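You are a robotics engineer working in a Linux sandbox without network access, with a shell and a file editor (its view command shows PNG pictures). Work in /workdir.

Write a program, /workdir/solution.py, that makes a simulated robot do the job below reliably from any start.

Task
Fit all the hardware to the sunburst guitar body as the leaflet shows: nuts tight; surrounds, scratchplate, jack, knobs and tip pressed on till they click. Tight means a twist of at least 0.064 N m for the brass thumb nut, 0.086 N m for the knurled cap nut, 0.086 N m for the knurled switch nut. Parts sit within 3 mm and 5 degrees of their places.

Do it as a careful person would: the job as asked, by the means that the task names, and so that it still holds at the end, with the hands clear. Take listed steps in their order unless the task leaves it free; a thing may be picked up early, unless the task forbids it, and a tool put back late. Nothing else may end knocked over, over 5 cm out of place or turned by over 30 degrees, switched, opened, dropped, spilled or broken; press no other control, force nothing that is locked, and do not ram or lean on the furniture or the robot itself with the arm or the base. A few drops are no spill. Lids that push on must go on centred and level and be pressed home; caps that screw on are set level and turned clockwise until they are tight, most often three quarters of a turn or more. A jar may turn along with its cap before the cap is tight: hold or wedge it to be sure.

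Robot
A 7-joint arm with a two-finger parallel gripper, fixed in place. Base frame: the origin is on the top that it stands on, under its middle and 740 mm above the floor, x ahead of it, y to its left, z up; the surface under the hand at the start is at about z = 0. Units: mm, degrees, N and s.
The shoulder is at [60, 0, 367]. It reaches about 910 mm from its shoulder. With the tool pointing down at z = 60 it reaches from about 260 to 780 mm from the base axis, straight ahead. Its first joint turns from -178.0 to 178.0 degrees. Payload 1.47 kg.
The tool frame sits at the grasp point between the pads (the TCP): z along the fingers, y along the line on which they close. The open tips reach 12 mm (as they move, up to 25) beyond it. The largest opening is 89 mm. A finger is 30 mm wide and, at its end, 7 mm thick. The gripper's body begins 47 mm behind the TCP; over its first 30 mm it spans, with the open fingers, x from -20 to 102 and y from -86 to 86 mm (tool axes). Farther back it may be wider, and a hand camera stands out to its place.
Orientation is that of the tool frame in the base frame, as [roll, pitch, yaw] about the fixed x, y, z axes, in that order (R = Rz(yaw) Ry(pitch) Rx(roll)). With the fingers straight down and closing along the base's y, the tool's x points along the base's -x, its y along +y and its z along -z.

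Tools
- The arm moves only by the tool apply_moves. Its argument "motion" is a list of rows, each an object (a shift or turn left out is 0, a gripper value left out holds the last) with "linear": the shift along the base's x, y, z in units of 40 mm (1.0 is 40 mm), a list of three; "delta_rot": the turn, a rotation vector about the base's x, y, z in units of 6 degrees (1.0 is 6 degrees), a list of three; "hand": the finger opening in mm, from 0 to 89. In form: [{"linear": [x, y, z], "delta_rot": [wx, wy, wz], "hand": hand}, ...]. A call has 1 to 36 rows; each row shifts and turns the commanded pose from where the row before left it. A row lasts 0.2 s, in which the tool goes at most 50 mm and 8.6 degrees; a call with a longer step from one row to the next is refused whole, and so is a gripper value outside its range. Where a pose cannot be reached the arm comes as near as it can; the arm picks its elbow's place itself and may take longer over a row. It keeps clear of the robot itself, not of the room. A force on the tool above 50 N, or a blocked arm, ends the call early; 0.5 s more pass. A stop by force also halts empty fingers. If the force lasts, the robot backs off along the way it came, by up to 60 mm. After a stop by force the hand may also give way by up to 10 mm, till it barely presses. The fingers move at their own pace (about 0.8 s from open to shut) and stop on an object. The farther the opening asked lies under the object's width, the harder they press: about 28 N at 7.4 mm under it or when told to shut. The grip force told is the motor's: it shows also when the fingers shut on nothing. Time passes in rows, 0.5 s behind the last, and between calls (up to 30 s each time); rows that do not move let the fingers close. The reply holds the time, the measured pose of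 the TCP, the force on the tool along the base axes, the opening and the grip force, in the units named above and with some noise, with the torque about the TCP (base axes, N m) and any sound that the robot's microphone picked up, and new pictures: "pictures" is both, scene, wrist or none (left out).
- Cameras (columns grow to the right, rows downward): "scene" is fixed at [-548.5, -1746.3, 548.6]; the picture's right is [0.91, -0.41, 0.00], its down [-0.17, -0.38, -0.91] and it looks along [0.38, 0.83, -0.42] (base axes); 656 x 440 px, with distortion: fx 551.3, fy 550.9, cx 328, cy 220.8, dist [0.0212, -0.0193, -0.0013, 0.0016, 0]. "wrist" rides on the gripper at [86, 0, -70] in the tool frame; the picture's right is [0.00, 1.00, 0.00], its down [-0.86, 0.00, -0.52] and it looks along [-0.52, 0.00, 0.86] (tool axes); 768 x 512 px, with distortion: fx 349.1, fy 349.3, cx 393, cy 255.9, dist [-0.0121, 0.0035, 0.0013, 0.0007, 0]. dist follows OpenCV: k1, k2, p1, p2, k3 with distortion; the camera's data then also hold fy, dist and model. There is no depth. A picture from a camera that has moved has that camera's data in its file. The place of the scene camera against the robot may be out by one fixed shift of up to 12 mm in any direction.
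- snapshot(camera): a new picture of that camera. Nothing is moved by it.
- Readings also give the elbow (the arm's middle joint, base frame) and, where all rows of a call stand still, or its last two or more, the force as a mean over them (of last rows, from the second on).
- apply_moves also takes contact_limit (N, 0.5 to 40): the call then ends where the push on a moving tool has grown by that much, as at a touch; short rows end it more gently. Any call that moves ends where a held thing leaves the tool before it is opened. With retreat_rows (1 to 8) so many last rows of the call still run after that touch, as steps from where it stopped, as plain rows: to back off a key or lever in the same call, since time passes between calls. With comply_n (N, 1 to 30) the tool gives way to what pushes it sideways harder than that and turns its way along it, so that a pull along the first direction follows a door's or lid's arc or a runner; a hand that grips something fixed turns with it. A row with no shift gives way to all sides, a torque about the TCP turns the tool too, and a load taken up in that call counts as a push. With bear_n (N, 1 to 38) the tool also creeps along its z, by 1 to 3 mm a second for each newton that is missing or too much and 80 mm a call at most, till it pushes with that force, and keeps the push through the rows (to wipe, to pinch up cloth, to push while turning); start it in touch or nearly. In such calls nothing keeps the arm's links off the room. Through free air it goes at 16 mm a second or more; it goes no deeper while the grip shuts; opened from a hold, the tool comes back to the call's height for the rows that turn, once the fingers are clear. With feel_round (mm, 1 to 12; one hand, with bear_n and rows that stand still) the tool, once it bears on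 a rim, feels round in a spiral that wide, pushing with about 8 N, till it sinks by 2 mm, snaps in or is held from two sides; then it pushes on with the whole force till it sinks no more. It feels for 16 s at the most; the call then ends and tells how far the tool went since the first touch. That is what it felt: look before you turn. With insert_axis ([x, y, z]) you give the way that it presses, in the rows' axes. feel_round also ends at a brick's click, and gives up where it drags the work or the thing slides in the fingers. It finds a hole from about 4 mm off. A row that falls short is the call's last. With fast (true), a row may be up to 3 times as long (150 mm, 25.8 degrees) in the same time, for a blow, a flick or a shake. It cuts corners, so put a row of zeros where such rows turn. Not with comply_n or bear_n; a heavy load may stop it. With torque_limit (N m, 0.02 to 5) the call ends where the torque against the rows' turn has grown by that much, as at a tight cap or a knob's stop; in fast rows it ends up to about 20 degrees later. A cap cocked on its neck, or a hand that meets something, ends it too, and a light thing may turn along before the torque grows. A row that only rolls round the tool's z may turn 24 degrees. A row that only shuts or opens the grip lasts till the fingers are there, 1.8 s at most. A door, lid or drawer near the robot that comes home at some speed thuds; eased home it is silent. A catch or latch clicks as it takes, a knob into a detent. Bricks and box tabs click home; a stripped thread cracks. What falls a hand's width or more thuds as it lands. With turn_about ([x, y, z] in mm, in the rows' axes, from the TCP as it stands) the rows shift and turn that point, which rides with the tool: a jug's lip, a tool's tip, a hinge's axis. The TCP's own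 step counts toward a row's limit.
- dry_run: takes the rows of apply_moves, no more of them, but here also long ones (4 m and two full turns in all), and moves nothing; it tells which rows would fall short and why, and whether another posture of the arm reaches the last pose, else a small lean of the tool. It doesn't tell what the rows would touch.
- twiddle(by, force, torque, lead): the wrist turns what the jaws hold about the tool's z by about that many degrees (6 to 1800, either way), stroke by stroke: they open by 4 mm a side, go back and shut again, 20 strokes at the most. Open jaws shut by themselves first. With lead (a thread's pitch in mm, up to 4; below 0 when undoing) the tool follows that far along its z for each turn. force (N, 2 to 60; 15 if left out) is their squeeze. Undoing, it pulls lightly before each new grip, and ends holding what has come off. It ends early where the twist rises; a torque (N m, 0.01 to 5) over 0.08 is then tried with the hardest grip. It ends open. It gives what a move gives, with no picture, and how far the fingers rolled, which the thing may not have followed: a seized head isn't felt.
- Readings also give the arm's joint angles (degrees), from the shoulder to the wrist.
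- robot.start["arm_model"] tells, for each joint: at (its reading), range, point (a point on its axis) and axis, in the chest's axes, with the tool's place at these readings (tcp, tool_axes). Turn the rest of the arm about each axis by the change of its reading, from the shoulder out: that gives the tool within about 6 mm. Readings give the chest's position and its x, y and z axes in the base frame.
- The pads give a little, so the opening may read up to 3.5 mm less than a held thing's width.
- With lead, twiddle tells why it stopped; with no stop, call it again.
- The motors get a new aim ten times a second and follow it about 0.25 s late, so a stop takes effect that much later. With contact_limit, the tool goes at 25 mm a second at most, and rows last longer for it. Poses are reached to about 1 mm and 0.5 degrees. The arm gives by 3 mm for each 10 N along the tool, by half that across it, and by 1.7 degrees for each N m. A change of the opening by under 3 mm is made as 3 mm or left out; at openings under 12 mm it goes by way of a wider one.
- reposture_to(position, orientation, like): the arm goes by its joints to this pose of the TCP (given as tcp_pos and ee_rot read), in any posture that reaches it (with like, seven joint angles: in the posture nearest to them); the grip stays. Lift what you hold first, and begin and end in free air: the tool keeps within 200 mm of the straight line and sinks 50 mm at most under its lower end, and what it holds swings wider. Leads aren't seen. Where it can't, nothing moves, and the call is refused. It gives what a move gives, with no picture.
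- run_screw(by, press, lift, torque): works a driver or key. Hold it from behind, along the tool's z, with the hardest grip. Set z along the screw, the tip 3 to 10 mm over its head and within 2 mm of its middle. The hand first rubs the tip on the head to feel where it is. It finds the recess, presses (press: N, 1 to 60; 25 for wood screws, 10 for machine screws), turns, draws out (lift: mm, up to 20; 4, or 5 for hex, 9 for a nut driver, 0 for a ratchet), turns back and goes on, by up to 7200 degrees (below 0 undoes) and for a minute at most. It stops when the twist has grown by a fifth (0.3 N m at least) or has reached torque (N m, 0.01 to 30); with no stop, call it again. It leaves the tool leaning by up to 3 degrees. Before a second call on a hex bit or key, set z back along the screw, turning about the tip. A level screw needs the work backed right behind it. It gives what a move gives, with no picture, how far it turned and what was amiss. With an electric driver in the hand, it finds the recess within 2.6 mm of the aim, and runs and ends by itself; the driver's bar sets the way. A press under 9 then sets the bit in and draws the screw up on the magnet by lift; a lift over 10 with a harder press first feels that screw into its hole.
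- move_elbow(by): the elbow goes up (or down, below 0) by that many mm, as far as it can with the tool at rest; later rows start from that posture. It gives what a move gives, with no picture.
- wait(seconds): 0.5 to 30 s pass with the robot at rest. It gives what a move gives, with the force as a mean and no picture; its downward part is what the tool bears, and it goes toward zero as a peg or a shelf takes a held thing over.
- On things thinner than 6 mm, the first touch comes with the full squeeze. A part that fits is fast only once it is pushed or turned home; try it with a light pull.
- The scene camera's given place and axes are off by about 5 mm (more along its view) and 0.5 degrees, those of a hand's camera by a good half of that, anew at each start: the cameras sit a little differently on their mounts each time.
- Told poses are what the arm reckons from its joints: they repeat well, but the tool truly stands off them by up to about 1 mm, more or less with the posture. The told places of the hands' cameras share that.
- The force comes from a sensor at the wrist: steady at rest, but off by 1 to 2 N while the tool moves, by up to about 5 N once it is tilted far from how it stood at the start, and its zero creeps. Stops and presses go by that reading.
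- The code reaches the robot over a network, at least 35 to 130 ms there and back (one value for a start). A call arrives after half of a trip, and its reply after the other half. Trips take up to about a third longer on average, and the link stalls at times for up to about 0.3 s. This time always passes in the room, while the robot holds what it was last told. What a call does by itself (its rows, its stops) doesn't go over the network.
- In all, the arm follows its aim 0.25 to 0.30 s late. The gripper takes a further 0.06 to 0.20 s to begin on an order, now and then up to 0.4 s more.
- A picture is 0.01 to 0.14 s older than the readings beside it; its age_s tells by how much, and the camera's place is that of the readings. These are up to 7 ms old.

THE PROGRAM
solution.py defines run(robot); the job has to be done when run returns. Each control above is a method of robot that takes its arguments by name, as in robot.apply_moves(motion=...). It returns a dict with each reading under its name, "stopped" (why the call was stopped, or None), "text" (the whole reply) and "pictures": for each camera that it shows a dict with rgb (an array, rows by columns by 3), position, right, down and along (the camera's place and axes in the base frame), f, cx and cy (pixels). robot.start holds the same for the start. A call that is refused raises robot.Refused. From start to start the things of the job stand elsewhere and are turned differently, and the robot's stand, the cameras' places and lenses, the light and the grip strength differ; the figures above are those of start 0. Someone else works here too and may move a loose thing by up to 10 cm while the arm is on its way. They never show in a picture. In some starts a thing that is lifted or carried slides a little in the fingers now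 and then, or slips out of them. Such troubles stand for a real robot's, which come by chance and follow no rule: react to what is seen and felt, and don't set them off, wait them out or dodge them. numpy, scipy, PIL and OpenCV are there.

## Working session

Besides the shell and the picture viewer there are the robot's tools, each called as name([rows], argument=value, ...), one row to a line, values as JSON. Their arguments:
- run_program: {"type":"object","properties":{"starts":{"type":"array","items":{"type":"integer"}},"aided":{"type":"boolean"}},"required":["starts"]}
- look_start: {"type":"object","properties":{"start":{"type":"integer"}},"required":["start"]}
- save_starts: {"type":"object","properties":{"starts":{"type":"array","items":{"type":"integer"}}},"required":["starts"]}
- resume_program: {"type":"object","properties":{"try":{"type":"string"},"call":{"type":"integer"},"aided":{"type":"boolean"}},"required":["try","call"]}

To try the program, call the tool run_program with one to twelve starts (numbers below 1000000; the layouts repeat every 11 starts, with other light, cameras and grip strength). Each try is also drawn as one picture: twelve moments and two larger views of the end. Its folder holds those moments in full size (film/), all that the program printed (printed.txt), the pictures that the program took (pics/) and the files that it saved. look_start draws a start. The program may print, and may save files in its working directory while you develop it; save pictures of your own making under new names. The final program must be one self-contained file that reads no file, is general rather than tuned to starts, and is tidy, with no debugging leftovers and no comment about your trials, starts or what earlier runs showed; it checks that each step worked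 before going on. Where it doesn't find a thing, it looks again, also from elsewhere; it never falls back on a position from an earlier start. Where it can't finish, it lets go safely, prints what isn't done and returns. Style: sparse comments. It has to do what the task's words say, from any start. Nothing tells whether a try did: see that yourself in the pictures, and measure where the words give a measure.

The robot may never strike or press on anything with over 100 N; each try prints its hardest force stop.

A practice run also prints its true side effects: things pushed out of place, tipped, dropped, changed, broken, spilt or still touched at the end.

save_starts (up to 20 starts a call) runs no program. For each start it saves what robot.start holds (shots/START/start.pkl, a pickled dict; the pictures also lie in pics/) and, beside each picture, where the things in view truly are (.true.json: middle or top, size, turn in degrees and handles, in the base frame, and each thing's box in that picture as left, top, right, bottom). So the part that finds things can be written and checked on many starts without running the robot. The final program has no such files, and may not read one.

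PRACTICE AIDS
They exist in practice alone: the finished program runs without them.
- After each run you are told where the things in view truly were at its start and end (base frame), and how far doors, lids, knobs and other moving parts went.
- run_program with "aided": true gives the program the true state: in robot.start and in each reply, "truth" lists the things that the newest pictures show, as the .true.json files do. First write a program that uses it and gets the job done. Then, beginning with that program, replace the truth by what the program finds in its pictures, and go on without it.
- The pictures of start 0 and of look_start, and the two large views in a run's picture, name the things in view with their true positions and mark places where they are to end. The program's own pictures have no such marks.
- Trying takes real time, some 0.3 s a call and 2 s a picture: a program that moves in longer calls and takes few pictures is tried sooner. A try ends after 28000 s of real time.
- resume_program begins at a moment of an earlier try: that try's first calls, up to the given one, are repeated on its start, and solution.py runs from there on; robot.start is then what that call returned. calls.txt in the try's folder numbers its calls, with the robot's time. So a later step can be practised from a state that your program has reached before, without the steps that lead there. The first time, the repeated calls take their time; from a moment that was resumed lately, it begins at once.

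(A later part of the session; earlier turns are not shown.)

run_program(starts=[54,55,56,57,58,59,60,61], aided=true)

```text
start 54: the program ran to its end; ended at 488 s after 219 calls; force stops 0; side effects: none; picture: runs/036_start54/film.png
truly, at the start (base frame, mm): guitar bridge middle [521.0, 278.0, 7.0], turned 3.0 degrees; guitar tailpiece middle [258.0, 133.0, 7.0], turned -39.0 degrees; nickel humbucker middle [-214.0, 531.0, 13.0], turned -42.0 degrees; blue block battery middle [342.0, 198.0, 9.0], turned 46.0 degrees; black switch washer middle [366.0, 6.0, 18.0], turned -45.0 degrees; knurled cap nut middle [286.0, 38.0, 16.0], turned -44.0 degrees; brass thumb nut middle [320.0, 54.0, 17.0], turned -50.0 degrees; knurled cap nut middle [320.0, -14.0, 16.0], turned -35.0 degrees; cream pickup surround middle [6.0, 678.0, 4.0], turned -40.0 degrees; cream scratchplate middle [429.0, 158.0, 7.0], turned -48.0 degrees; knurled switch nut middle [334.0, 97.0, 14.0], turned -75.0 degrees; amber switch tip middle [394.0, 5.0, 19.0], turned 2.0 degrees; gold volume knob middle [486.0, 7.0, 8.0], turned -135.0 degrees; black tone knob middle [472.0, 72.0, 8.0], turned -90.0 degrees; black tone knob middle [439.0, 238.0, 8.0], turned -1.0 degrees; round jack cup middle [508.0, 103.0, 11.0], turned -119.0 degrees
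truly, at the end (base frame, mm): guitar bridge middle [231.0, 384.0, 33.0], turned -137.0 degrees; guitar tailpiece middle [258.0, 133.0, 7.0], turned -39.0 degrees; black humbucker middle [-191.0, 232.0, 13.0], turned 64.0 degrees; blue block battery middle [342.0, 198.0, 9.0], turned 46.0 degrees; brass thumb nut middle [260.0, -3.0, 13.0], turned -42.0 degrees; knurled cap nut middle [286.0, 38.0, 16.0], turned -44.0 degrees; brass thumb nut middle [320.0, 54.0, 17.0], turned -50.0 degrees; knurled cap nut middle [320.0, -14.0, 16.0], turned -35.0 degrees; cream pickup surround middle [6.0, 678.0, 4.0], turned -40.0 degrees; cream scratchplate middle [432.0, 156.0, 7.0], turned -49.0 degrees; knurled switch nut middle [334.0, 97.0, 14.0], turned -75.0 degrees; gold volume knob middle [230.0, 143.0, 12.0], turned 52.0 degrees; sunburst guitar body middle [89.0, 314.0, 36.0], turned -45.0 degrees; guitar body leaflet middle [273.0, 500.0, 133.0], turned -45.0 degrees
CRASH s) < 10 for miss in misses))
                    ~~~~~~~~~~^~~~~~~~~~~~~~~~~~~~~~~~~~~~~~~~~~~~~~~~~~~~~~~~~~~~~~~~~~~~~~~~~~~~~~~~~
TypeError: can't multiply sequence by non-int of type 'numpy.bool'

start 55: the program ran to its end; ended at 1809 s after 714 calls; force stops 0; side effects: none; picture: runs/036_start55/film.png
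truly, at the start (base frame, mm): guitar bridge middle [36.0, -245.0, 7.0], turned 120.0 degrees; guitar tailpiece middle [370.0, -140.0, 7.0], turned -91.0 degrees; nickel humbucker middle [291.0, 432.0, 13.0], turned 80.0 degrees; blue block battery middle [528.0, -243.0, 9.0], turned 82.0 degrees; black switch washer middle [313.0, -304.0, 18.0], turned -90.0 degrees; brass thumb nut middle [283.0, -239.0, 13.0], turned -81.0 degrees; knurled cap nut middle [261.0, -200.0, 23.0], turned -90.0 degrees; brass thumb nut middle [210.0, -280.0, 13.0], turned -93.0 degrees; knurled cap nut middle [246.0, -272.0, 16.0], turned -85.0 degrees; cream pickup surround middle [470.0, 500.0, 4.0], turned 28.0 degrees; cream scratchplate middle [451.0, -272.0, 7.0], turned 104.0 degrees; knurled switch nut middle [330.0, -199.0, 17.0], turned -86.0 degrees; amber switch tip middle [524.0, -305.0, 6.0], turned -138.0 degrees; gold volume knob middle [459.0, -293.0, 21.0], turned 173.0 degrees; gold volume knob middle [265.0, -151.0, 8.0], turned 129.0 degrees; black tone knob middle [552.0, -139.0, 8.0], turned -115.0 degrees
truly, at the end (base frame, mm): guitar bridge middle [36.0, -245.0, 7.0], turned 120.0 degrees; guitar tailpiece middle [370.0, -140.0, 7.0], turned -91.0 degrees; nickel humbucker middle [291.0, 432.0, 13.0], turned 80.0 degrees; blue block battery middle [528.0, -243.0, 9.0], turned 82.0 degrees; black switch washer middle [489.0, -388.0, 1.0], turned -139.0 degrees; brass thumb nut middle [112.0, -324.0, 10.0], turned 98.0 degrees; knurled cap nut middle [261.0, -200.0, 23.0], turned -90.0 degrees; knurled cap nut middle [246.0, -272.0, 16.0], turned -85.0 degrees; cream scratchplate middle [451.0, -272.0, 7.0], turned 104.0 degrees; gold volume knob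 middle [459.0, -293.0, 21.0], turned 173.0 degrees; gold volume knob middle [265.0, -151.0, 8.0], turned 129.0 degrees; black tone knob middle [552.0, -139.0, 8.0], turned -115.0 degrees; black tone knob middle [157.0, -250.0, 8.0], turned 125.0 degrees; round jack cup middle [337.0, -243.0, 21.0], turned 21.0 degrees; purple plug middle [176.0, -426.0, 10.0], turned 63.0 degrees; purple lead middle [257.0, -389.0, 6.0]
CRASH s) < 10 for miss in misses))
                    ~~~~~~~~~~^~~~~~~~~~~~~~~~~~~~~~~~~~~~~~~~~~~~~~~~~~~~~~~~~~~~~~~~~~~~~~~~~~~~~~~~~
TypeError: can't multiply sequence by non-int of type 'numpy.bool'

start 56: the program ran to its end; ended at 3357 s after 1637 calls; force stops 0; side effects: none; picture: runs/036_start56/film.png
truly, at the start (base frame, mm): guitar bridge middle [205.0, -130.0, 7.0], turned -88.0 degrees; guitar tailpiece middle [360.0, -165.0, 7.0], turned 89.0 degrees; blue block battery middle [405.0, -396.0, 9.0], turned -112.0 degrees; black switch washer middle [286.0, -301.0, 15.0], turned -93.0 degrees; brass thumb nut middle [175.0, -232.0, 13.0], turned -100.0 degrees; knurled cap nut middle [249.0, -249.0, 19.0], turned -102.0 degrees; brass thumb nut middle [151.0, -290.0, 13.0], turned -103.0 degrees; knurled cap nut middle [217.0, -286.0, 16.0], turned -114.0 degrees; cream pickup surround middle [505.0, 427.0, 4.0], turned -58.0 degrees; cream scratchplate middle [518.0, -228.0, 7.0], turned 132.0 degrees; knurled switch nut middle [295.0, -229.0, 14.0], turned -79.0 degrees; amber switch tip middle [409.0, -116.0, 6.0], turned -67.0 degrees; gold volume knob middle [336.0, -387.0, 8.0], turned -106.0 degrees; gold volume knob middle [266.0, -178.0, 18.0], turned 87.0 degrees; black tone knob middle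 [368.0, -219.0, 8.0], turned -25.0 degrees; black tone knob middle [427.0, -328.0, 8.0], turned -58.0 degrees
truly, at the end (base frame, mm): guitar bridge middle [205.0, -130.0, 7.0], turned -88.0 degrees; guitar tailpiece middle [360.0, -165.0, 7.0], turned 89.0 degrees; nickel humbucker middle [-49.0, -270.0, 13.0], turned 68.0 degrees; blue block battery middle [405.0, -396.0, 9.0], turned -112.0 degrees; brass thumb nut middle [175.0, -232.0, 13.0], turned -100.0 degrees; knurled cap nut middle [249.0, -249.0, 19.0], turned -102.0 degrees; brass thumb nut middle [151.0, -290.0, 13.0], turned -103.0 degrees; knurled cap nut middle [217.0, -286.0, 16.0], turned -114.0 degrees; cream pickup surround middle [-42.0, 471.0, 4.0], turned -78.0 degrees; cream scratchplate middle [518.0, -228.0, 7.0], turned 132.0 degrees; knurled switch nut middle [295.0, -229.0, 14.0], turned -79.0 degrees; amber switch tip middle [51.0, -290.0, 9.0], turned 70.0 degrees; gold volume knob middle [336.0, -387.0, 8.0], turned -106.0 degrees; gold volume knob middle [266.0, -178.0, 18.0], turned 87.0 degrees; black tone knob middle [368.0, -219.0, 8.0], turned -25.0 degrees; black tone knob middle [427.0, -328.0, 8.0], turned -58.0 degrees
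Not fitted: thumb nut, thumb nut, tailpiece, bridge, cap nut, cap nut, black pickup, nickel pickup, surround, surround, jack, battery, scratchplate, washer, switch nut, gold knob, gold knob, black knob, black knob, tip.

start 57: the program ran to its end; ended at 1155 s after 584 calls; force stops 0; side effects: none; picture: runs/036_start57/film.png
truly, at the start (base frame, mm): guitar bridge middle [580.0, -50.0, 7.0], turned -49.0 degrees; guitar tailpiece middle [367.0, 14.0, 7.0], turned -90.0 degrees; nickel humbucker middle [183.0, 563.0, 13.0], turned -166.0 degrees; black humbucker middle [274.0, 681.0, 13.0], turned 120.0 degrees; blue block battery middle [496.0, 9.0, 9.0], turned 6.0 degrees; black switch washer middle [313.0, -154.0, 18.0], turned -90.0 degrees; cream pickup surround middle [447.0, 671.0, 4.0], turned -11.0 degrees; cream pickup surround middle [404.0, 551.0, 4.0], turned -179.0 degrees; cream scratchplate middle [470.0, -168.0, 7.0], turned 138.0 degrees; knurled switch nut middle [300.0, -68.0, 14.0], turned -94.0 degrees; gold volume knob middle [528.0, -62.0, 8.0], turned 23.0 degrees; gold volume knob middle [369.0, -241.0, 8.0], turned 86.0 degrees; black tone knob middle [489.0, -125.0, 8.0], turned 26.0 degrees; black tone knob middle [344.0, -94.0, 18.0], turned 94.0 degrees; round jack cup middle [276.0, -9.0, 11.0], turned -56.0 degrees; grey stock carton middle [595.0, -211.0, 17.0], turned -92.0 degrees
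truly, at the end (base frame, mm): nickel humbucker middle [124.0, 558.0, 13.0], turned -97.0 degrees; blue block battery middle [86.0, 438.0, 9.0], turned -3.0 degrees; black switch washer middle [313.0, -154.0, 18.0], turned -90.0 degrees; brass thumb nut middle [207.0, -84.0, 13.0], turned -85.0 degrees; knurled cap nut middle [253.0, -87.0, 16.0], turned -106.0 degrees; brass thumb nut middle [199.0, -135.0, 13.0], turned -87.0 degrees; knurled cap nut middle [257.0, -127.0, 16.0], turned -97.0 degrees; cream pickup surround middle [447.0, 671.0, 4.0], turned -11.0 degrees; cream pickup surround middle [404.0, 551.0, 4.0], turned -179.0 degrees; knurled switch nut middle [300.0, -68.0, 14.0], turned -94.0 degrees; gold volume knob middle [369.0, -241.0, 8.0], turned 86.0 degrees; black tone knob middle [344.0, -94.0, 18.0], turned 94.0 degrees; round jack cup middle [276.0, -9.0, 11.0], turned -56.0 degrees; purple lead middle [257.0, -239.0, 6.0]; black lead middle [257.0, -290.0, 6.0]; purple plug middle [176.0, -276.0, 10.0], turned 63.0 degrees
CRASH s) < 10 for miss in misses))
                    ~~~~~~~~~~^~~~~~~~~~~~~~~~~~~~~~~~~~~~~~~~~~~~~~~~~~~~~~~~~~~~~~~~~~~~~~~~~~~~~~~~~
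TypeError: can't multiply sequence by non-int of type 'numpy.bool'

start 58: the program ran to its end; ended at 1868 s after 693 calls; force stops 0; side effects: none; picture: runs/036_start58/film.png
truly, at the start (base frame, mm): guitar bridge middle [230.0, -130.0, 7.0], turned 68.0 degrees; guitar tailpiece middle [320.0, 128.0, 7.0], turned -45.0 degrees; blue block battery middle [484.0, 258.0, 9.0], turned 116.0 degrees; black switch washer middle [401.0, -29.0, 18.0], turned -45.0 degrees; brass thumb nut middle [304.0, -74.0, 13.0], turned -40.0 degrees; knurled cap nut middle [292.0, -13.0, 16.0], turned -52.0 degrees; brass thumb nut middle [340.0, -89.0, 13.0], turned -41.0 degrees; knurled cap nut middle [354.0, -42.0, 16.0], turned -62.0 degrees; cream scratchplate middle [527.0, 75.0, 7.0], turned 167.0 degrees; amber switch tip middle [471.0, 196.0, 6.0], turned 65.0 degrees; gold volume knob middle [481.0, 143.0, 8.0], turned -28.0 degrees; gold volume knob middle [239.0, -38.0, 21.0], turned 45.0 degrees; black tone knob middle [427.0, -68.0, 8.0], turned 138.0 degrees; black tone knob middle [351.0, 23.0, 18.0], turned -160.0 degrees; round jack cup middle [369.0, 103.0, 21.0], turned 17.0 degrees; purple plug middle [505.0, -98.0, 10.0], turned 162.0 degrees
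truly, at the end (base frame, mm): guitar bridge middle [230.0, -129.0, 7.0], turned 69.0 degrees; guitar tailpiece middle [320.0, 128.0, 7.0], turned -45.0 degrees; blue block battery middle [484.0, 258.0, 9.0], turned 116.0 degrees; brass thumb nut middle [113.0, 341.0, 51.0], turned 73.0 degrees; knurled cap nut middle [292.0, -13.0, 16.0], turned -52.0 degrees; brass thumb nut middle [273.0, -222.0, 10.0], turned 143.0 degrees; knurled cap nut middle [357.0, -12.0, 16.0], turned -58.0 degrees; cream scratchplate middle [527.0, 75.0, 7.0], turned 167.0 degrees; amber switch tip middle [471.0, 196.0, 6.0], turned 65.0 degrees; gold volume knob middle [481.0, 143.0, 8.0], turned -28.0 degrees; gold volume knob middle [239.0, -38.0, 21.0], turned 45.0 degrees; black tone knob middle [427.0, -68.0, 8.0], turned 138.0 degrees; black tone knob middle [351.0, 23.0, 18.0], turned -160.0 degrees; round jack cup middle [369.0, 103.0, 21.0], turned 17.0 degrees; purple plug middle [391.0, -212.0, 10.0], turned 108.0 degrees; black plug middle [424.0, -244.0, 10.0], turned 102.0 degrees
CRASH s) < 10 for miss in misses))
                    ~~~~~~~~~~^~~~~~~~~~~~~~~~~~~~~~~~~~~~~~~~~~~~~~~~~~~~~~~~~~~~~~~~~~~~~~~~~~~~~~~~~
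TypeError: can't multiply sequence by non-int of type 'numpy.bool'

start 59: the program ran to its end; ended at 1226 s after 604 calls; force stops 0; side effects: none; picture: runs/036_start59/film.png
truly, at the start (base frame, mm): guitar bridge middle [326.0, -164.0, 7.0], turned -136.0 degrees; guitar tailpiece middle [318.0, 125.0, 7.0], turned -42.0 degrees; nickel humbucker middle [36.0, 680.0, 13.0], turned -13.0 degrees; blue block battery middle [474.0, 257.0, 9.0], turned -136.0 degrees; black switch washer middle [413.0, -12.0, 15.0], turned -42.0 degrees; brass thumb nut middle [307.0, -60.0, 13.0], turned -22.0 degrees; knurled cap nut middle [378.0, 16.0, 16.0], turned -21.0 degrees; brass thumb nut middle [354.0, -82.0, 13.0], turned -53.0 degrees; knurled cap nut middle [339.0, -18.0, 16.0], turned -24.0 degrees; cream pickup surround middle [-277.0, 416.0, 4.0], turned -18.0 degrees; cream scratchplate middle [505.0, 156.0, 7.0], turned -155.0 degrees; knurled switch nut middle [366.0, 65.0, 14.0], turned -59.0 degrees; amber switch tip middle [498.0, 141.0, 19.0], turned 60.0 degrees; gold volume knob middle [512.0, 270.0, 8.0], turned -169.0 degrees; gold volume knob middle [450.0, -32.0, 8.0], turned -9.0 degrees; black tone knob middle [476.0, 116.0, 21.0], turned -101.0 degrees
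truly, at the end (base frame, mm): guitar bridge middle [326.0, -164.0, 7.0], turned -136.0 degrees; guitar tailpiece middle [318.0, 125.0, 7.0], turned -42.0 degrees; nickel humbucker middle [36.0, 680.0, 13.0], turned -13.0 degrees; blue block battery middle [474.0, 257.0, 9.0], turned -136.0 degrees; black switch washer middle [413.0, -12.0, 15.0], turned -42.0 degrees; brass thumb nut middle [551.0, -105.0, 3.0], turned 123.0 degrees; knurled cap nut middle [378.0, 16.0, 16.0], turned -21.0 degrees; brass thumb nut middle [354.0, -82.0, 13.0], turned -53.0 degrees; knurled cap nut middle [339.0, -18.0, 16.0], turned -24.0 degrees; cream pickup surround middle [-277.0, 416.0, 4.0], turned -18.0 degrees; cream scratchplate middle [505.0, 156.0, 7.0], turned -155.0 degrees; knurled switch nut middle [543.0, 45.0, 4.0], turned 159.0 degrees; gold volume knob middle [450.0, -32.0, 8.0], turned -9.0 degrees; black tone knob middle [476.0, 116.0, 21.0], turned -101.0 degrees; black tone knob middle [257.0, 62.0, 8.0], turned 142.0 degrees; round jack cup middle [255.0, -165.0, 11.0], turned -96.0 degrees
CRASH s) < 10 for miss in misses))
                    ~~~~~~~~~~^~~~~~~~~~~~~~~~~~~~~~~~~~~~~~~~~~~~~~~~~~~~~~~~~~~~~~~~~~~~~~~~~~~~~~~~~
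TypeError: can't multiply sequence by non-int of type 'numpy.bool'

start 60: the program ran to its end; ended at 292 s after 129 calls; force stops 0; side effects: none; picture: runs/036_start60/film.png
truly, at the start (base frame, mm): guitar bridge middle [269.0, 80.0, 7.0], turned 143.0 degrees; guitar tailpiece middle [550.0, 295.0, 7.0], turned 4.0 degrees; blue block battery middle [500.0, 242.0, 9.0], turned 133.0 degrees; black switch washer middle [458.0, 31.0, 15.0], turned -43.0 degrees; brass thumb nut middle [341.0, 52.0, 13.0], turned -46.0 degrees; knurled cap nut middle [348.0, 2.0, 19.0], turned -67.0 degrees; brass thumb nut middle [378.0, -61.0, 13.0], turned -47.0 degrees; knurled cap nut middle [400.0, -30.0, 23.0], turned -45.0 degrees; cream pickup surround middle [-23.0, 673.0, 4.0], turned -161.0 degrees; cream scratchplate middle [539.0, 107.0, 7.0], turned -48.0 degrees; knurled switch nut middle [417.0, 72.0, 14.0], turned -40.0 degrees; amber switch tip middle [493.0, 200.0, 6.0], turned -72.0 degrees; gold volume knob middle [305.0, -78.0, 8.0], turned -18.0 degrees; gold volume knob middle [367.0, 104.0, 18.0], turned -63.0 degrees; black tone knob middle [461.0, 113.0, 12.0], turned 133.0 degrees; black tone knob middle [291.0, -132.0, 8.0], turned 29.0 degrees
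truly, at the end (base frame, mm): guitar bridge middle [269.0, 80.0, 7.0], turned 143.0 degrees; guitar tailpiece middle [550.0, 295.0, 7.0], turned 4.0 degrees; blue block battery middle [500.0, 242.0, 9.0], turned 133.0 degrees; black switch washer middle [458.0, 31.0, 15.0], turned -43.0 degrees; brass thumb nut middle [341.0, 52.0, 13.0], turned -46.0 degrees; knurled cap nut middle [348.0, 2.0, 19.0], turned -67.0 degrees; brass thumb nut middle [378.0, -61.0, 13.0], turned -47.0 degrees; knurled cap nut middle [400.0, -30.0, 23.0], turned -45.0 degrees; cream pickup surround middle [-23.0, 673.0, 4.0], turned -161.0 degrees; cream scratchplate middle [539.0, 107.0, 7.0], turned -48.0 degrees; knurled switch nut middle [417.0, 72.0, 14.0], turned -40.0 degrees; amber switch tip middle [493.0, 200.0, 6.0], turned -72.0 degrees; gold volume knob middle [305.0, -78.0, 8.0], turned -18.0 degrees; gold volume knob middle [367.0, 104.0, 18.0], turned -63.0 degrees; black tone knob middle [461.0, 113.0, 12.0], turned 133.0 degrees; black tone knob middle [291.0, -132.0, 8.0], turned 29.0 degrees
CRASH s) < 10 for miss in misses))
                    ~~~~~~~~~~^~~~~~~~~~~~~~~~~~~~~~~~~~~~~~~~~~~~~~~~~~~~~~~~~~~~~~~~~~~~~~~~~~~~~~~~~
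TypeError: can't multiply sequence by non-int of type 'numpy.bool'

start 61: the program ran to its end; ended at 2802 s after 1192 calls; force stops 0; side effects: none; picture: runs/036_start61/film.png
truly, at the start (base frame, mm): guitar bridge middle [241.0, 60.0, 7.0], turned -51.0 degrees; guitar tailpiece middle [441.0, 231.0, 7.0], turned 151.0 degrees; black humbucker middle [87.0, 680.0, 13.0], turned -90.0 degrees; blue block battery middle [498.0, 184.0, 9.0], turned -51.0 degrees; black switch washer middle [436.0, 6.0, 18.0], turned -45.0 degrees; brass thumb nut middle [300.0, -10.0, 13.0], turned -24.0 degrees; knurled cap nut middle [348.0, 1.0, 19.0], turned -61.0 degrees; brass thumb nut middle [402.0, 56.0, 17.0], turned -13.0 degrees; knurled cap nut middle [383.0, -15.0, 16.0], turned -43.0 degrees; cream scratchplate middle [607.0, 93.0, 7.0], turned 128.0 degrees; knurled switch nut middle [363.0, 80.0, 21.0], turned -45.0 degrees; amber switch tip middle [534.0, 161.0, 6.0], turned -38.0 degrees; gold volume knob middle [335.0, 115.0, 8.0], turned 147.0 degrees; gold volume knob middle [399.0, 117.0, 25.0], turned 40.0 degrees; black tone knob middle [555.0, 88.0, 8.0], turned -126.0 degrees; black tone knob middle [240.0, 85.0, 14.0], turned -152.0 degrees
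truly, at the end (base frame, mm): guitar bridge middle [241.0, 60.0, 7.0], turned -51.0 degrees; guitar tailpiece middle [299.0, 176.0, 12.0], turned 106.0 degrees; nickel humbucker middle [578.0, 219.0, 13.0], turned 23.0 degrees; blue block battery middle [496.0, 184.0, 9.0], turned -54.0 degrees; black switch washer middle [436.0, 6.0, 18.0], turned -45.0 degrees; brass thumb nut middle [300.0, -10.0, 13.0], turned -24.0 degrees; knurled cap nut middle [348.0, 1.0, 19.0], turned -61.0 degrees; brass thumb nut middle [402.0, 56.0, 17.0], turned -13.0 degrees; knurled cap nut middle [383.0, -15.0, 16.0], turned -43.0 degrees; cream scratchplate middle [607.0, 93.0, 7.0], turned 128.0 degrees; knurled switch nut middle [363.0, 80.0, 21.0], turned -45.0 degrees; amber switch tip middle [350.0, -204.0, 9.0], turned 4.0 degrees; gold volume knob middle [278.0, -190.0, 8.0], turned -119.0 degrees; gold volume knob middle [332.0, 246.0, 53.0], turned 61.0 degrees; black tone knob middle [555.0, 88.0, 8.0], turned -126.0 degrees; black tone knob middle [240.0, 85.0, 14.0], turned -152.0 degrees
Not fitted: thumb nut, thumb nut, tailpiece, bridge, cap nut, cap nut, black pickup, nickel pickup, surround, surround, jack, battery, scratchplate, washer, switch nut, gold knob, gold knob, black knob, black knob, tip.
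```

```bash
cd /workdir; ls; wc -l src/*.py; cat dev/sh.sh; ls runs | tail -20
```

```text
dev
pics
runs
shots
solution.py
src
start0
   267 src/a_geom.py
   149 src/b_vision.py
   159 src/c_models.py
    70 src/d_find.py
   277 src/d_search.py
   186 src/e_arm.py
   320 src/f_bench.py
   203 src/g_scout.py
   224 src/h_grips.py
   148 src/i_hand.py
   309 src/j_job.py
  2312 total
show(){ awk -v a="$2" -v b="$3" '$0~a{f=1} f{print} f&&$0~b{exit}' runs/$1/raw.txt | sed "s/'contact_limit': /cl/; s/np.float64//; s/ apply / /; s/\[ */[/g; s/  */ /g" | cut -c1-${4:-200}; }
summ(){ for s in "${@:2}"; do echo "--- $s"; grep '!!\|GONE\|^CK\|real time\|Error' runs/$1_start$s/out.txt | cut -c1-150 | awk '/^CK/{last=$0; next} {if(last){print last; last=""} print}' | head -${N:-16}; done; }
034_start39
034_start41
034_start42
034_start43
035_start44
035_start45
035_start47
035_start49
035_start50
035_start51
035_start52
035_start53
036_start54
036_start55
036_start56
036_start57
036_start58
036_start59
036_start60
036_start61
```

```bash
cd /workdir; cat src/g_scout.py
```

```text
# ---------------------------------------------------------------- looking for things

class Scout(Bench):
    def __init__(self, arm):
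        super().__init__(arm)
        self.white = self.seen = self.latest = None
        self.mirages, self.scores = (), {}

    def find_guitar(self):
        arm, views, body = self.arm, [], None
        arm.rise(430 - arm.pose.p[2])
        for sides in ((10, 60), (35, -30, 100), (-80, 130)):
            for side in sides:
                if self.travel(viewpoint(SHOULDER * [1, 1, 0] + turn(Z, side) @ X * 440, 560, side, 0)):
                    views.append(arm.look())
            body = find_body(views)
            if body:
                break
        if not body:
            raise GiveUp('the guitar body is not to be seen')
        self.settle(body)
        views = [self.look_at(body([30, 0, 0]), distance, [(roll * k, slant + more) for k in (1, 0.7) for more in (0, -10, 10)])
                 for distance, roll, slant in ((290, -100, 31), (230, -50, 20), (300, 0, 40), (330, 0, 8), (230, 50, 20), (290, 100, 31))]
        arm.mount, body, _ = calibrate([view for view in views if view], body, arm.mount)
        self.settle(body)

    def survey(self, offset=0.):
        """Pictures of the whole bench top, as far as the arm reaches."""
        spots = plane(self.frame, (-370 + offset, 560), (-340 + offset, 300), 0, 150).reshape(-1, 3)
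        local = self.frame.local(spots)
        radius = np.linalg.norm((spots - SHOULDER)[:, :2], axis=1)
        spots = spots[((np.abs(local[:, 0]) > 190) | (local[:, 1] < -170)) & (radius > 110) & (radius < 800)]
        spots = [spot for spot in spots if abs(azimuth(spot)) < 145]
        wishes = [(roll, slant) for slant in (15, 25, 5, 35, -8, 45, -20) for roll in (0, 30, -30, 60, -60)]
        spots = sorted(spots, key=azimuth, reverse=azimuth(self.arm.pose.p) > azimuth(self.frame.p))
        views = [self.look_at(spot, 270, wishes) for spot in spots]
        return [view for view in views if view]

    def missing(self):
        present = [thing.kind.upright for thing in self.loose + self.fitted]
        return [kind for kind in KINDS.values() for _ in range(kind.count - present.count(kind))]

    def strays(self, relief, views, wanted, known, floor):
        """Tries the round kinds that have fallen on whatever in the pictures nothing known accounts for."""
        kinds = [kind for kind in dict.fromkeys(wanted) if kind in self.fallen and not kind.period]
        cloud, found = np.vstack([self.fixed] + [thing.pose(thing.shape.points) for thing in known]), []
        for kind, spot in itertools.product(kinds, relief.blots(cloud, 6) if kinds else ()):
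            on_tray = self.tray and self.tray.shape.covers(self.tray.pose.local(spot + Z * 5))
            part = Part(kind, flat(*spot[:2], 10 if on_tray else floor))
            near = nearest_views(views, part.centre)
            if len(near) > 1:
                found.append(polish(part, near, True))
                appraise(found[-1], near, self.white, kinds)
        return [part for part in found if part.merit > 0.15 and not self.sunk(part) and all(overlap(part, other) < 0.2 for other in known)]

    def search(self, views, wanted, point=None, half=0.):
        """Scans the pictures for parts on the bench and on the guitar: all over, or round a point."""
        u, v, _ = (0, 0, 0) if point is None else self.frame.local(point)
        window = (vec(-470, 580), vec(-400, 340)) if point is None else (u + vec(-half, half), v + vec(-half, half))
        known = self.things() + [*self.mirages] + [Part(None, self.body @ pose, shape) for shape, pose in self.mounted()]
        on_guitar = point is not None and within(self.body.local([point]), BODY * (1 + half / 100))[0]
        found, chosen = [], []
        for floor, depth, supports in [(0, 0, 9)] + [(TOP, 17.5, 17)] * bool(on_guitar):
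            relief = Relief(views, self.frame.shifted(Z * (floor - depth)), *window, 40 if self.fallen else 30, supports)
            relief.bar(self.body(level(BODY, 0)), outside=floor > 0)
            for outline in (LEAFLET, CARTONS):
                relief.bar(self.frame(level(outline, 0)))
            if point is None or half > 50:
                found += self.strays(relief, views, wanted, known, floor)
            found += scan(relief, views, self.white, wanted, self.fallen, known, floor and floor + 25, self.sunk)
        for part in sorted(found, key=lambda part: -part.merit):
            kind = part.kind.upright
            if sum(other.kind.upright is kind for other in chosen) < wanted.count(kind) and all(overlap(part, other) < 0.2 for other in chosen):
                chosen.append(part)
        return chosen

    def add_missing(self):
        """Adds the missing parts that the latest pictures show."""
        views, point, half = self.latest
        self.loose += self.search(views, self.missing(), point, half)

    def take_stock(self, offset=0.):
        self.arm.hand(89)
        views = self.survey(offset)
        if self.white is None:
            self.white = np.median(np.vstack([view.rgb[::8, ::8].reshape(-1, 3) for view in views]), 0) + 5
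        middle = (self.frame @ TRAY_PLACE).p
        views += self.look_round(middle, 220, (-70, 70), 25)
        pose, score = fit(TRAY, self.frame @ TRAY_PLACE, nearest_views(views, middle, 8), (10, 6, 4, 3, 2), np.eye(6)[[0, 1, 2, 5]])
        self.tray = Part(None, flat(*pose.p[:2], 0, pose.yaw), TRAY) if score > 0.2 else None
        self.loose, self.latest = [], (views, None, 0)
        self.add_missing()

    def ground(self, part):
        """Sets the part down on the face that it is seen to rest on."""
        faces = [0, 3, TOP, TOP - 16] + [10, 17] * bool(self.tray)
        faces += [other.foot + other.shape.high[2] for other in self.loose
                  if other.kind.period and norm(other.centre - part.centre) < other.shape.radius]
        if not within(self.frame.local([part.centre]), MAT)[0]:
            faces.remove(3)
        step = min((face - part.foot for face in faces), key=lambda step: abs(step + 0.5))
        part.pose = part.pose.shifted(Z * (step if abs(step + 0.5) < 2.6 or part.foot < 0 else -0.5))

    def inspect(self, before, least=0.26):
        """Looks at a part closely and puts the result in its stead; gives None if it isn't there."""
        self.arm.hand(89)
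        views = self.look_round(before.centre, 165, (-60, 0, 60))
        self.loose.remove(before)
        kind, fallen = before.kind.upright, before.kind.upright in self.fallen
        found = self.search(views, [kind], before.centre, 24) or [before] * fallen
        if not (found and views):
            return None
        part = recognise(found[0], views) if fallen and kind.toppled else polish(found[0], views, fallen)
        if 50 < part.pose.tilt < 130 or part.kind.righting:
            side = (part.pose.yaw if kind.period else heading(part.pose.axis)) - azimuth(part.centre)
            views += self.look_round(part.centre, 165, (side, side + 180), 50)
            part = polish(part, views, fallen)
        if fallen and kind.marks:
            part = tell_faces(part, views)
        if part.shape is BATTERY_BLOCK:
            orient(part, views, self.white)
        if kind.two_faced and part.pose.axis @ (before.pose.axis if before.merit == SURE else Z) < 0:
            part.pose = part.pose @ Pose(2 * kind.shape.centre, turn(Y, 180))
        if (part.score - off_colour(part, views, self.white, self.fallen) < least or self.sunk(part)
                or any(overlap(part, other) > 0.3 for other in self.loose)):
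            return None
        for other in self.loose:
            near = nearest_views(views, other.centre)
            if len(near) > 1 and norm(other.centre - part.centre) < 45 + other.shape.radius:
                better = polish(Part(other.kind, other.pose), near)
                other.pose = better.pose if better.score > 0.3 else other.pose
        self.ground(part)
        part.merit, self.seen = SURE, part
        self.scores.setdefault(kind, part.score)
        self.loose.append(part)
        return part

    def look_about(self, point, half):
        self.arm.hand(89)
        self.latest = self.look_round(point, 130 + half, (-90, -30, 30, 90), 25), point, half
        self.add_missing()

    def locate(self, kind):
        """A part of that kind, freshly seen from close by. What doesn't bear a close look is passed over.

        One that has fallen has to fit the pictures nearly as well as before, for as long as there is hope of that.
        """
        misses, sweeps, self.mirages = [], 0, ()
        for attempt in itertools.count():
            least = np.clip(0.7 * self.scores.get(kind, 0) * (kind in self.fallen and sweeps < 3), 0.26, 0.38)
            likely = max((part for part in self.loose if part.kind.upright is kind), key=lambda part: part.merit, default=None)
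            if likely:
                part = self.inspect(likely, least)
                if part:
                    self.mirages = ()
                    return part
                mere_guess = kind in self.fallen and likely.merit != SURE
                self.mirages += (likely,) * (mere_guess or any(norm(likely.centre - miss) < 10 for miss in misses))
                misses.append(likely.centre)
                if attempt % 3 < 2:
                    self.add_missing() if mere_guess else self.look_about(likely.centre, 130)
                    continue
            sweeps += 1
            self.mirages *= sweeps != 3
            self.fallen += [kind] * (sweeps > 1)
            if sweeps > 6:
                raise GiveUp(f'the {kind.name} is not to be seen')
            if sweeps in (2, 5):
                self.look_about(self.body.p, 200)
            else:
                self.take_stock(25. * (sweeps % 5))

    def landmarks(self, near, reach):
        """What can be seen on the guitar round that point of its frame."""
        return Group([(shape, pose) for shape, pose in self.mounted() if norm((pose.p - near)[:2]) < reach])

    def sight(self, view, near, others=()):
        """Corrects the guitar's pose by what a close picture shows round that point of its frame."""
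        marks = self.landmarks(near, 110)
        others = list(others) + [(shape, self.body @ pose) for shape, pose in marks.members if len(shape.bulk)]
        body, score = fit(marks, self.body, [view], (7, 5, 3, 2, 2), PLANAR, others, (1, 1, 1, 1, 1, 30))
        self.sighted = score
        if score < 0.15:
            raise Setback('the guitar body is not where it was')
        self.body = body

    def spot_guitar(self):
        """Finds the guitar's pose anew: near where it was or, failing that, from farther off."""
        self.arm.hand(89)
        marks = self.landmarks(np.zeros(3), 250)
        for distance in (260, 450, 260, 520, 300):
            views = self.look_round(self.body([-20, 0, 0]), distance, (-50, 50), 25)
            guesses = [self.body] + (body_guesses(views) if distance > 400 and views else [])
            starts = [guess.nudged(vec(*guess.R @ (du, dv, 0), 0, 0, spin))
                      for guess in guesses for du, dv, spin in itertools.product((0, -8, 8), (0, -8, 8), (0, -4, 4))]
            body, score = max((fit(marks, start, views, (8, 5, 3, 2), PLANAR) for start in starts), key=lambda found: found[1])
            if score > 0.25 or distance > 400:
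                self.body = body
                if distance < 400:
                    return
        raise GiveUp('the guitar body is not to be seen')
```

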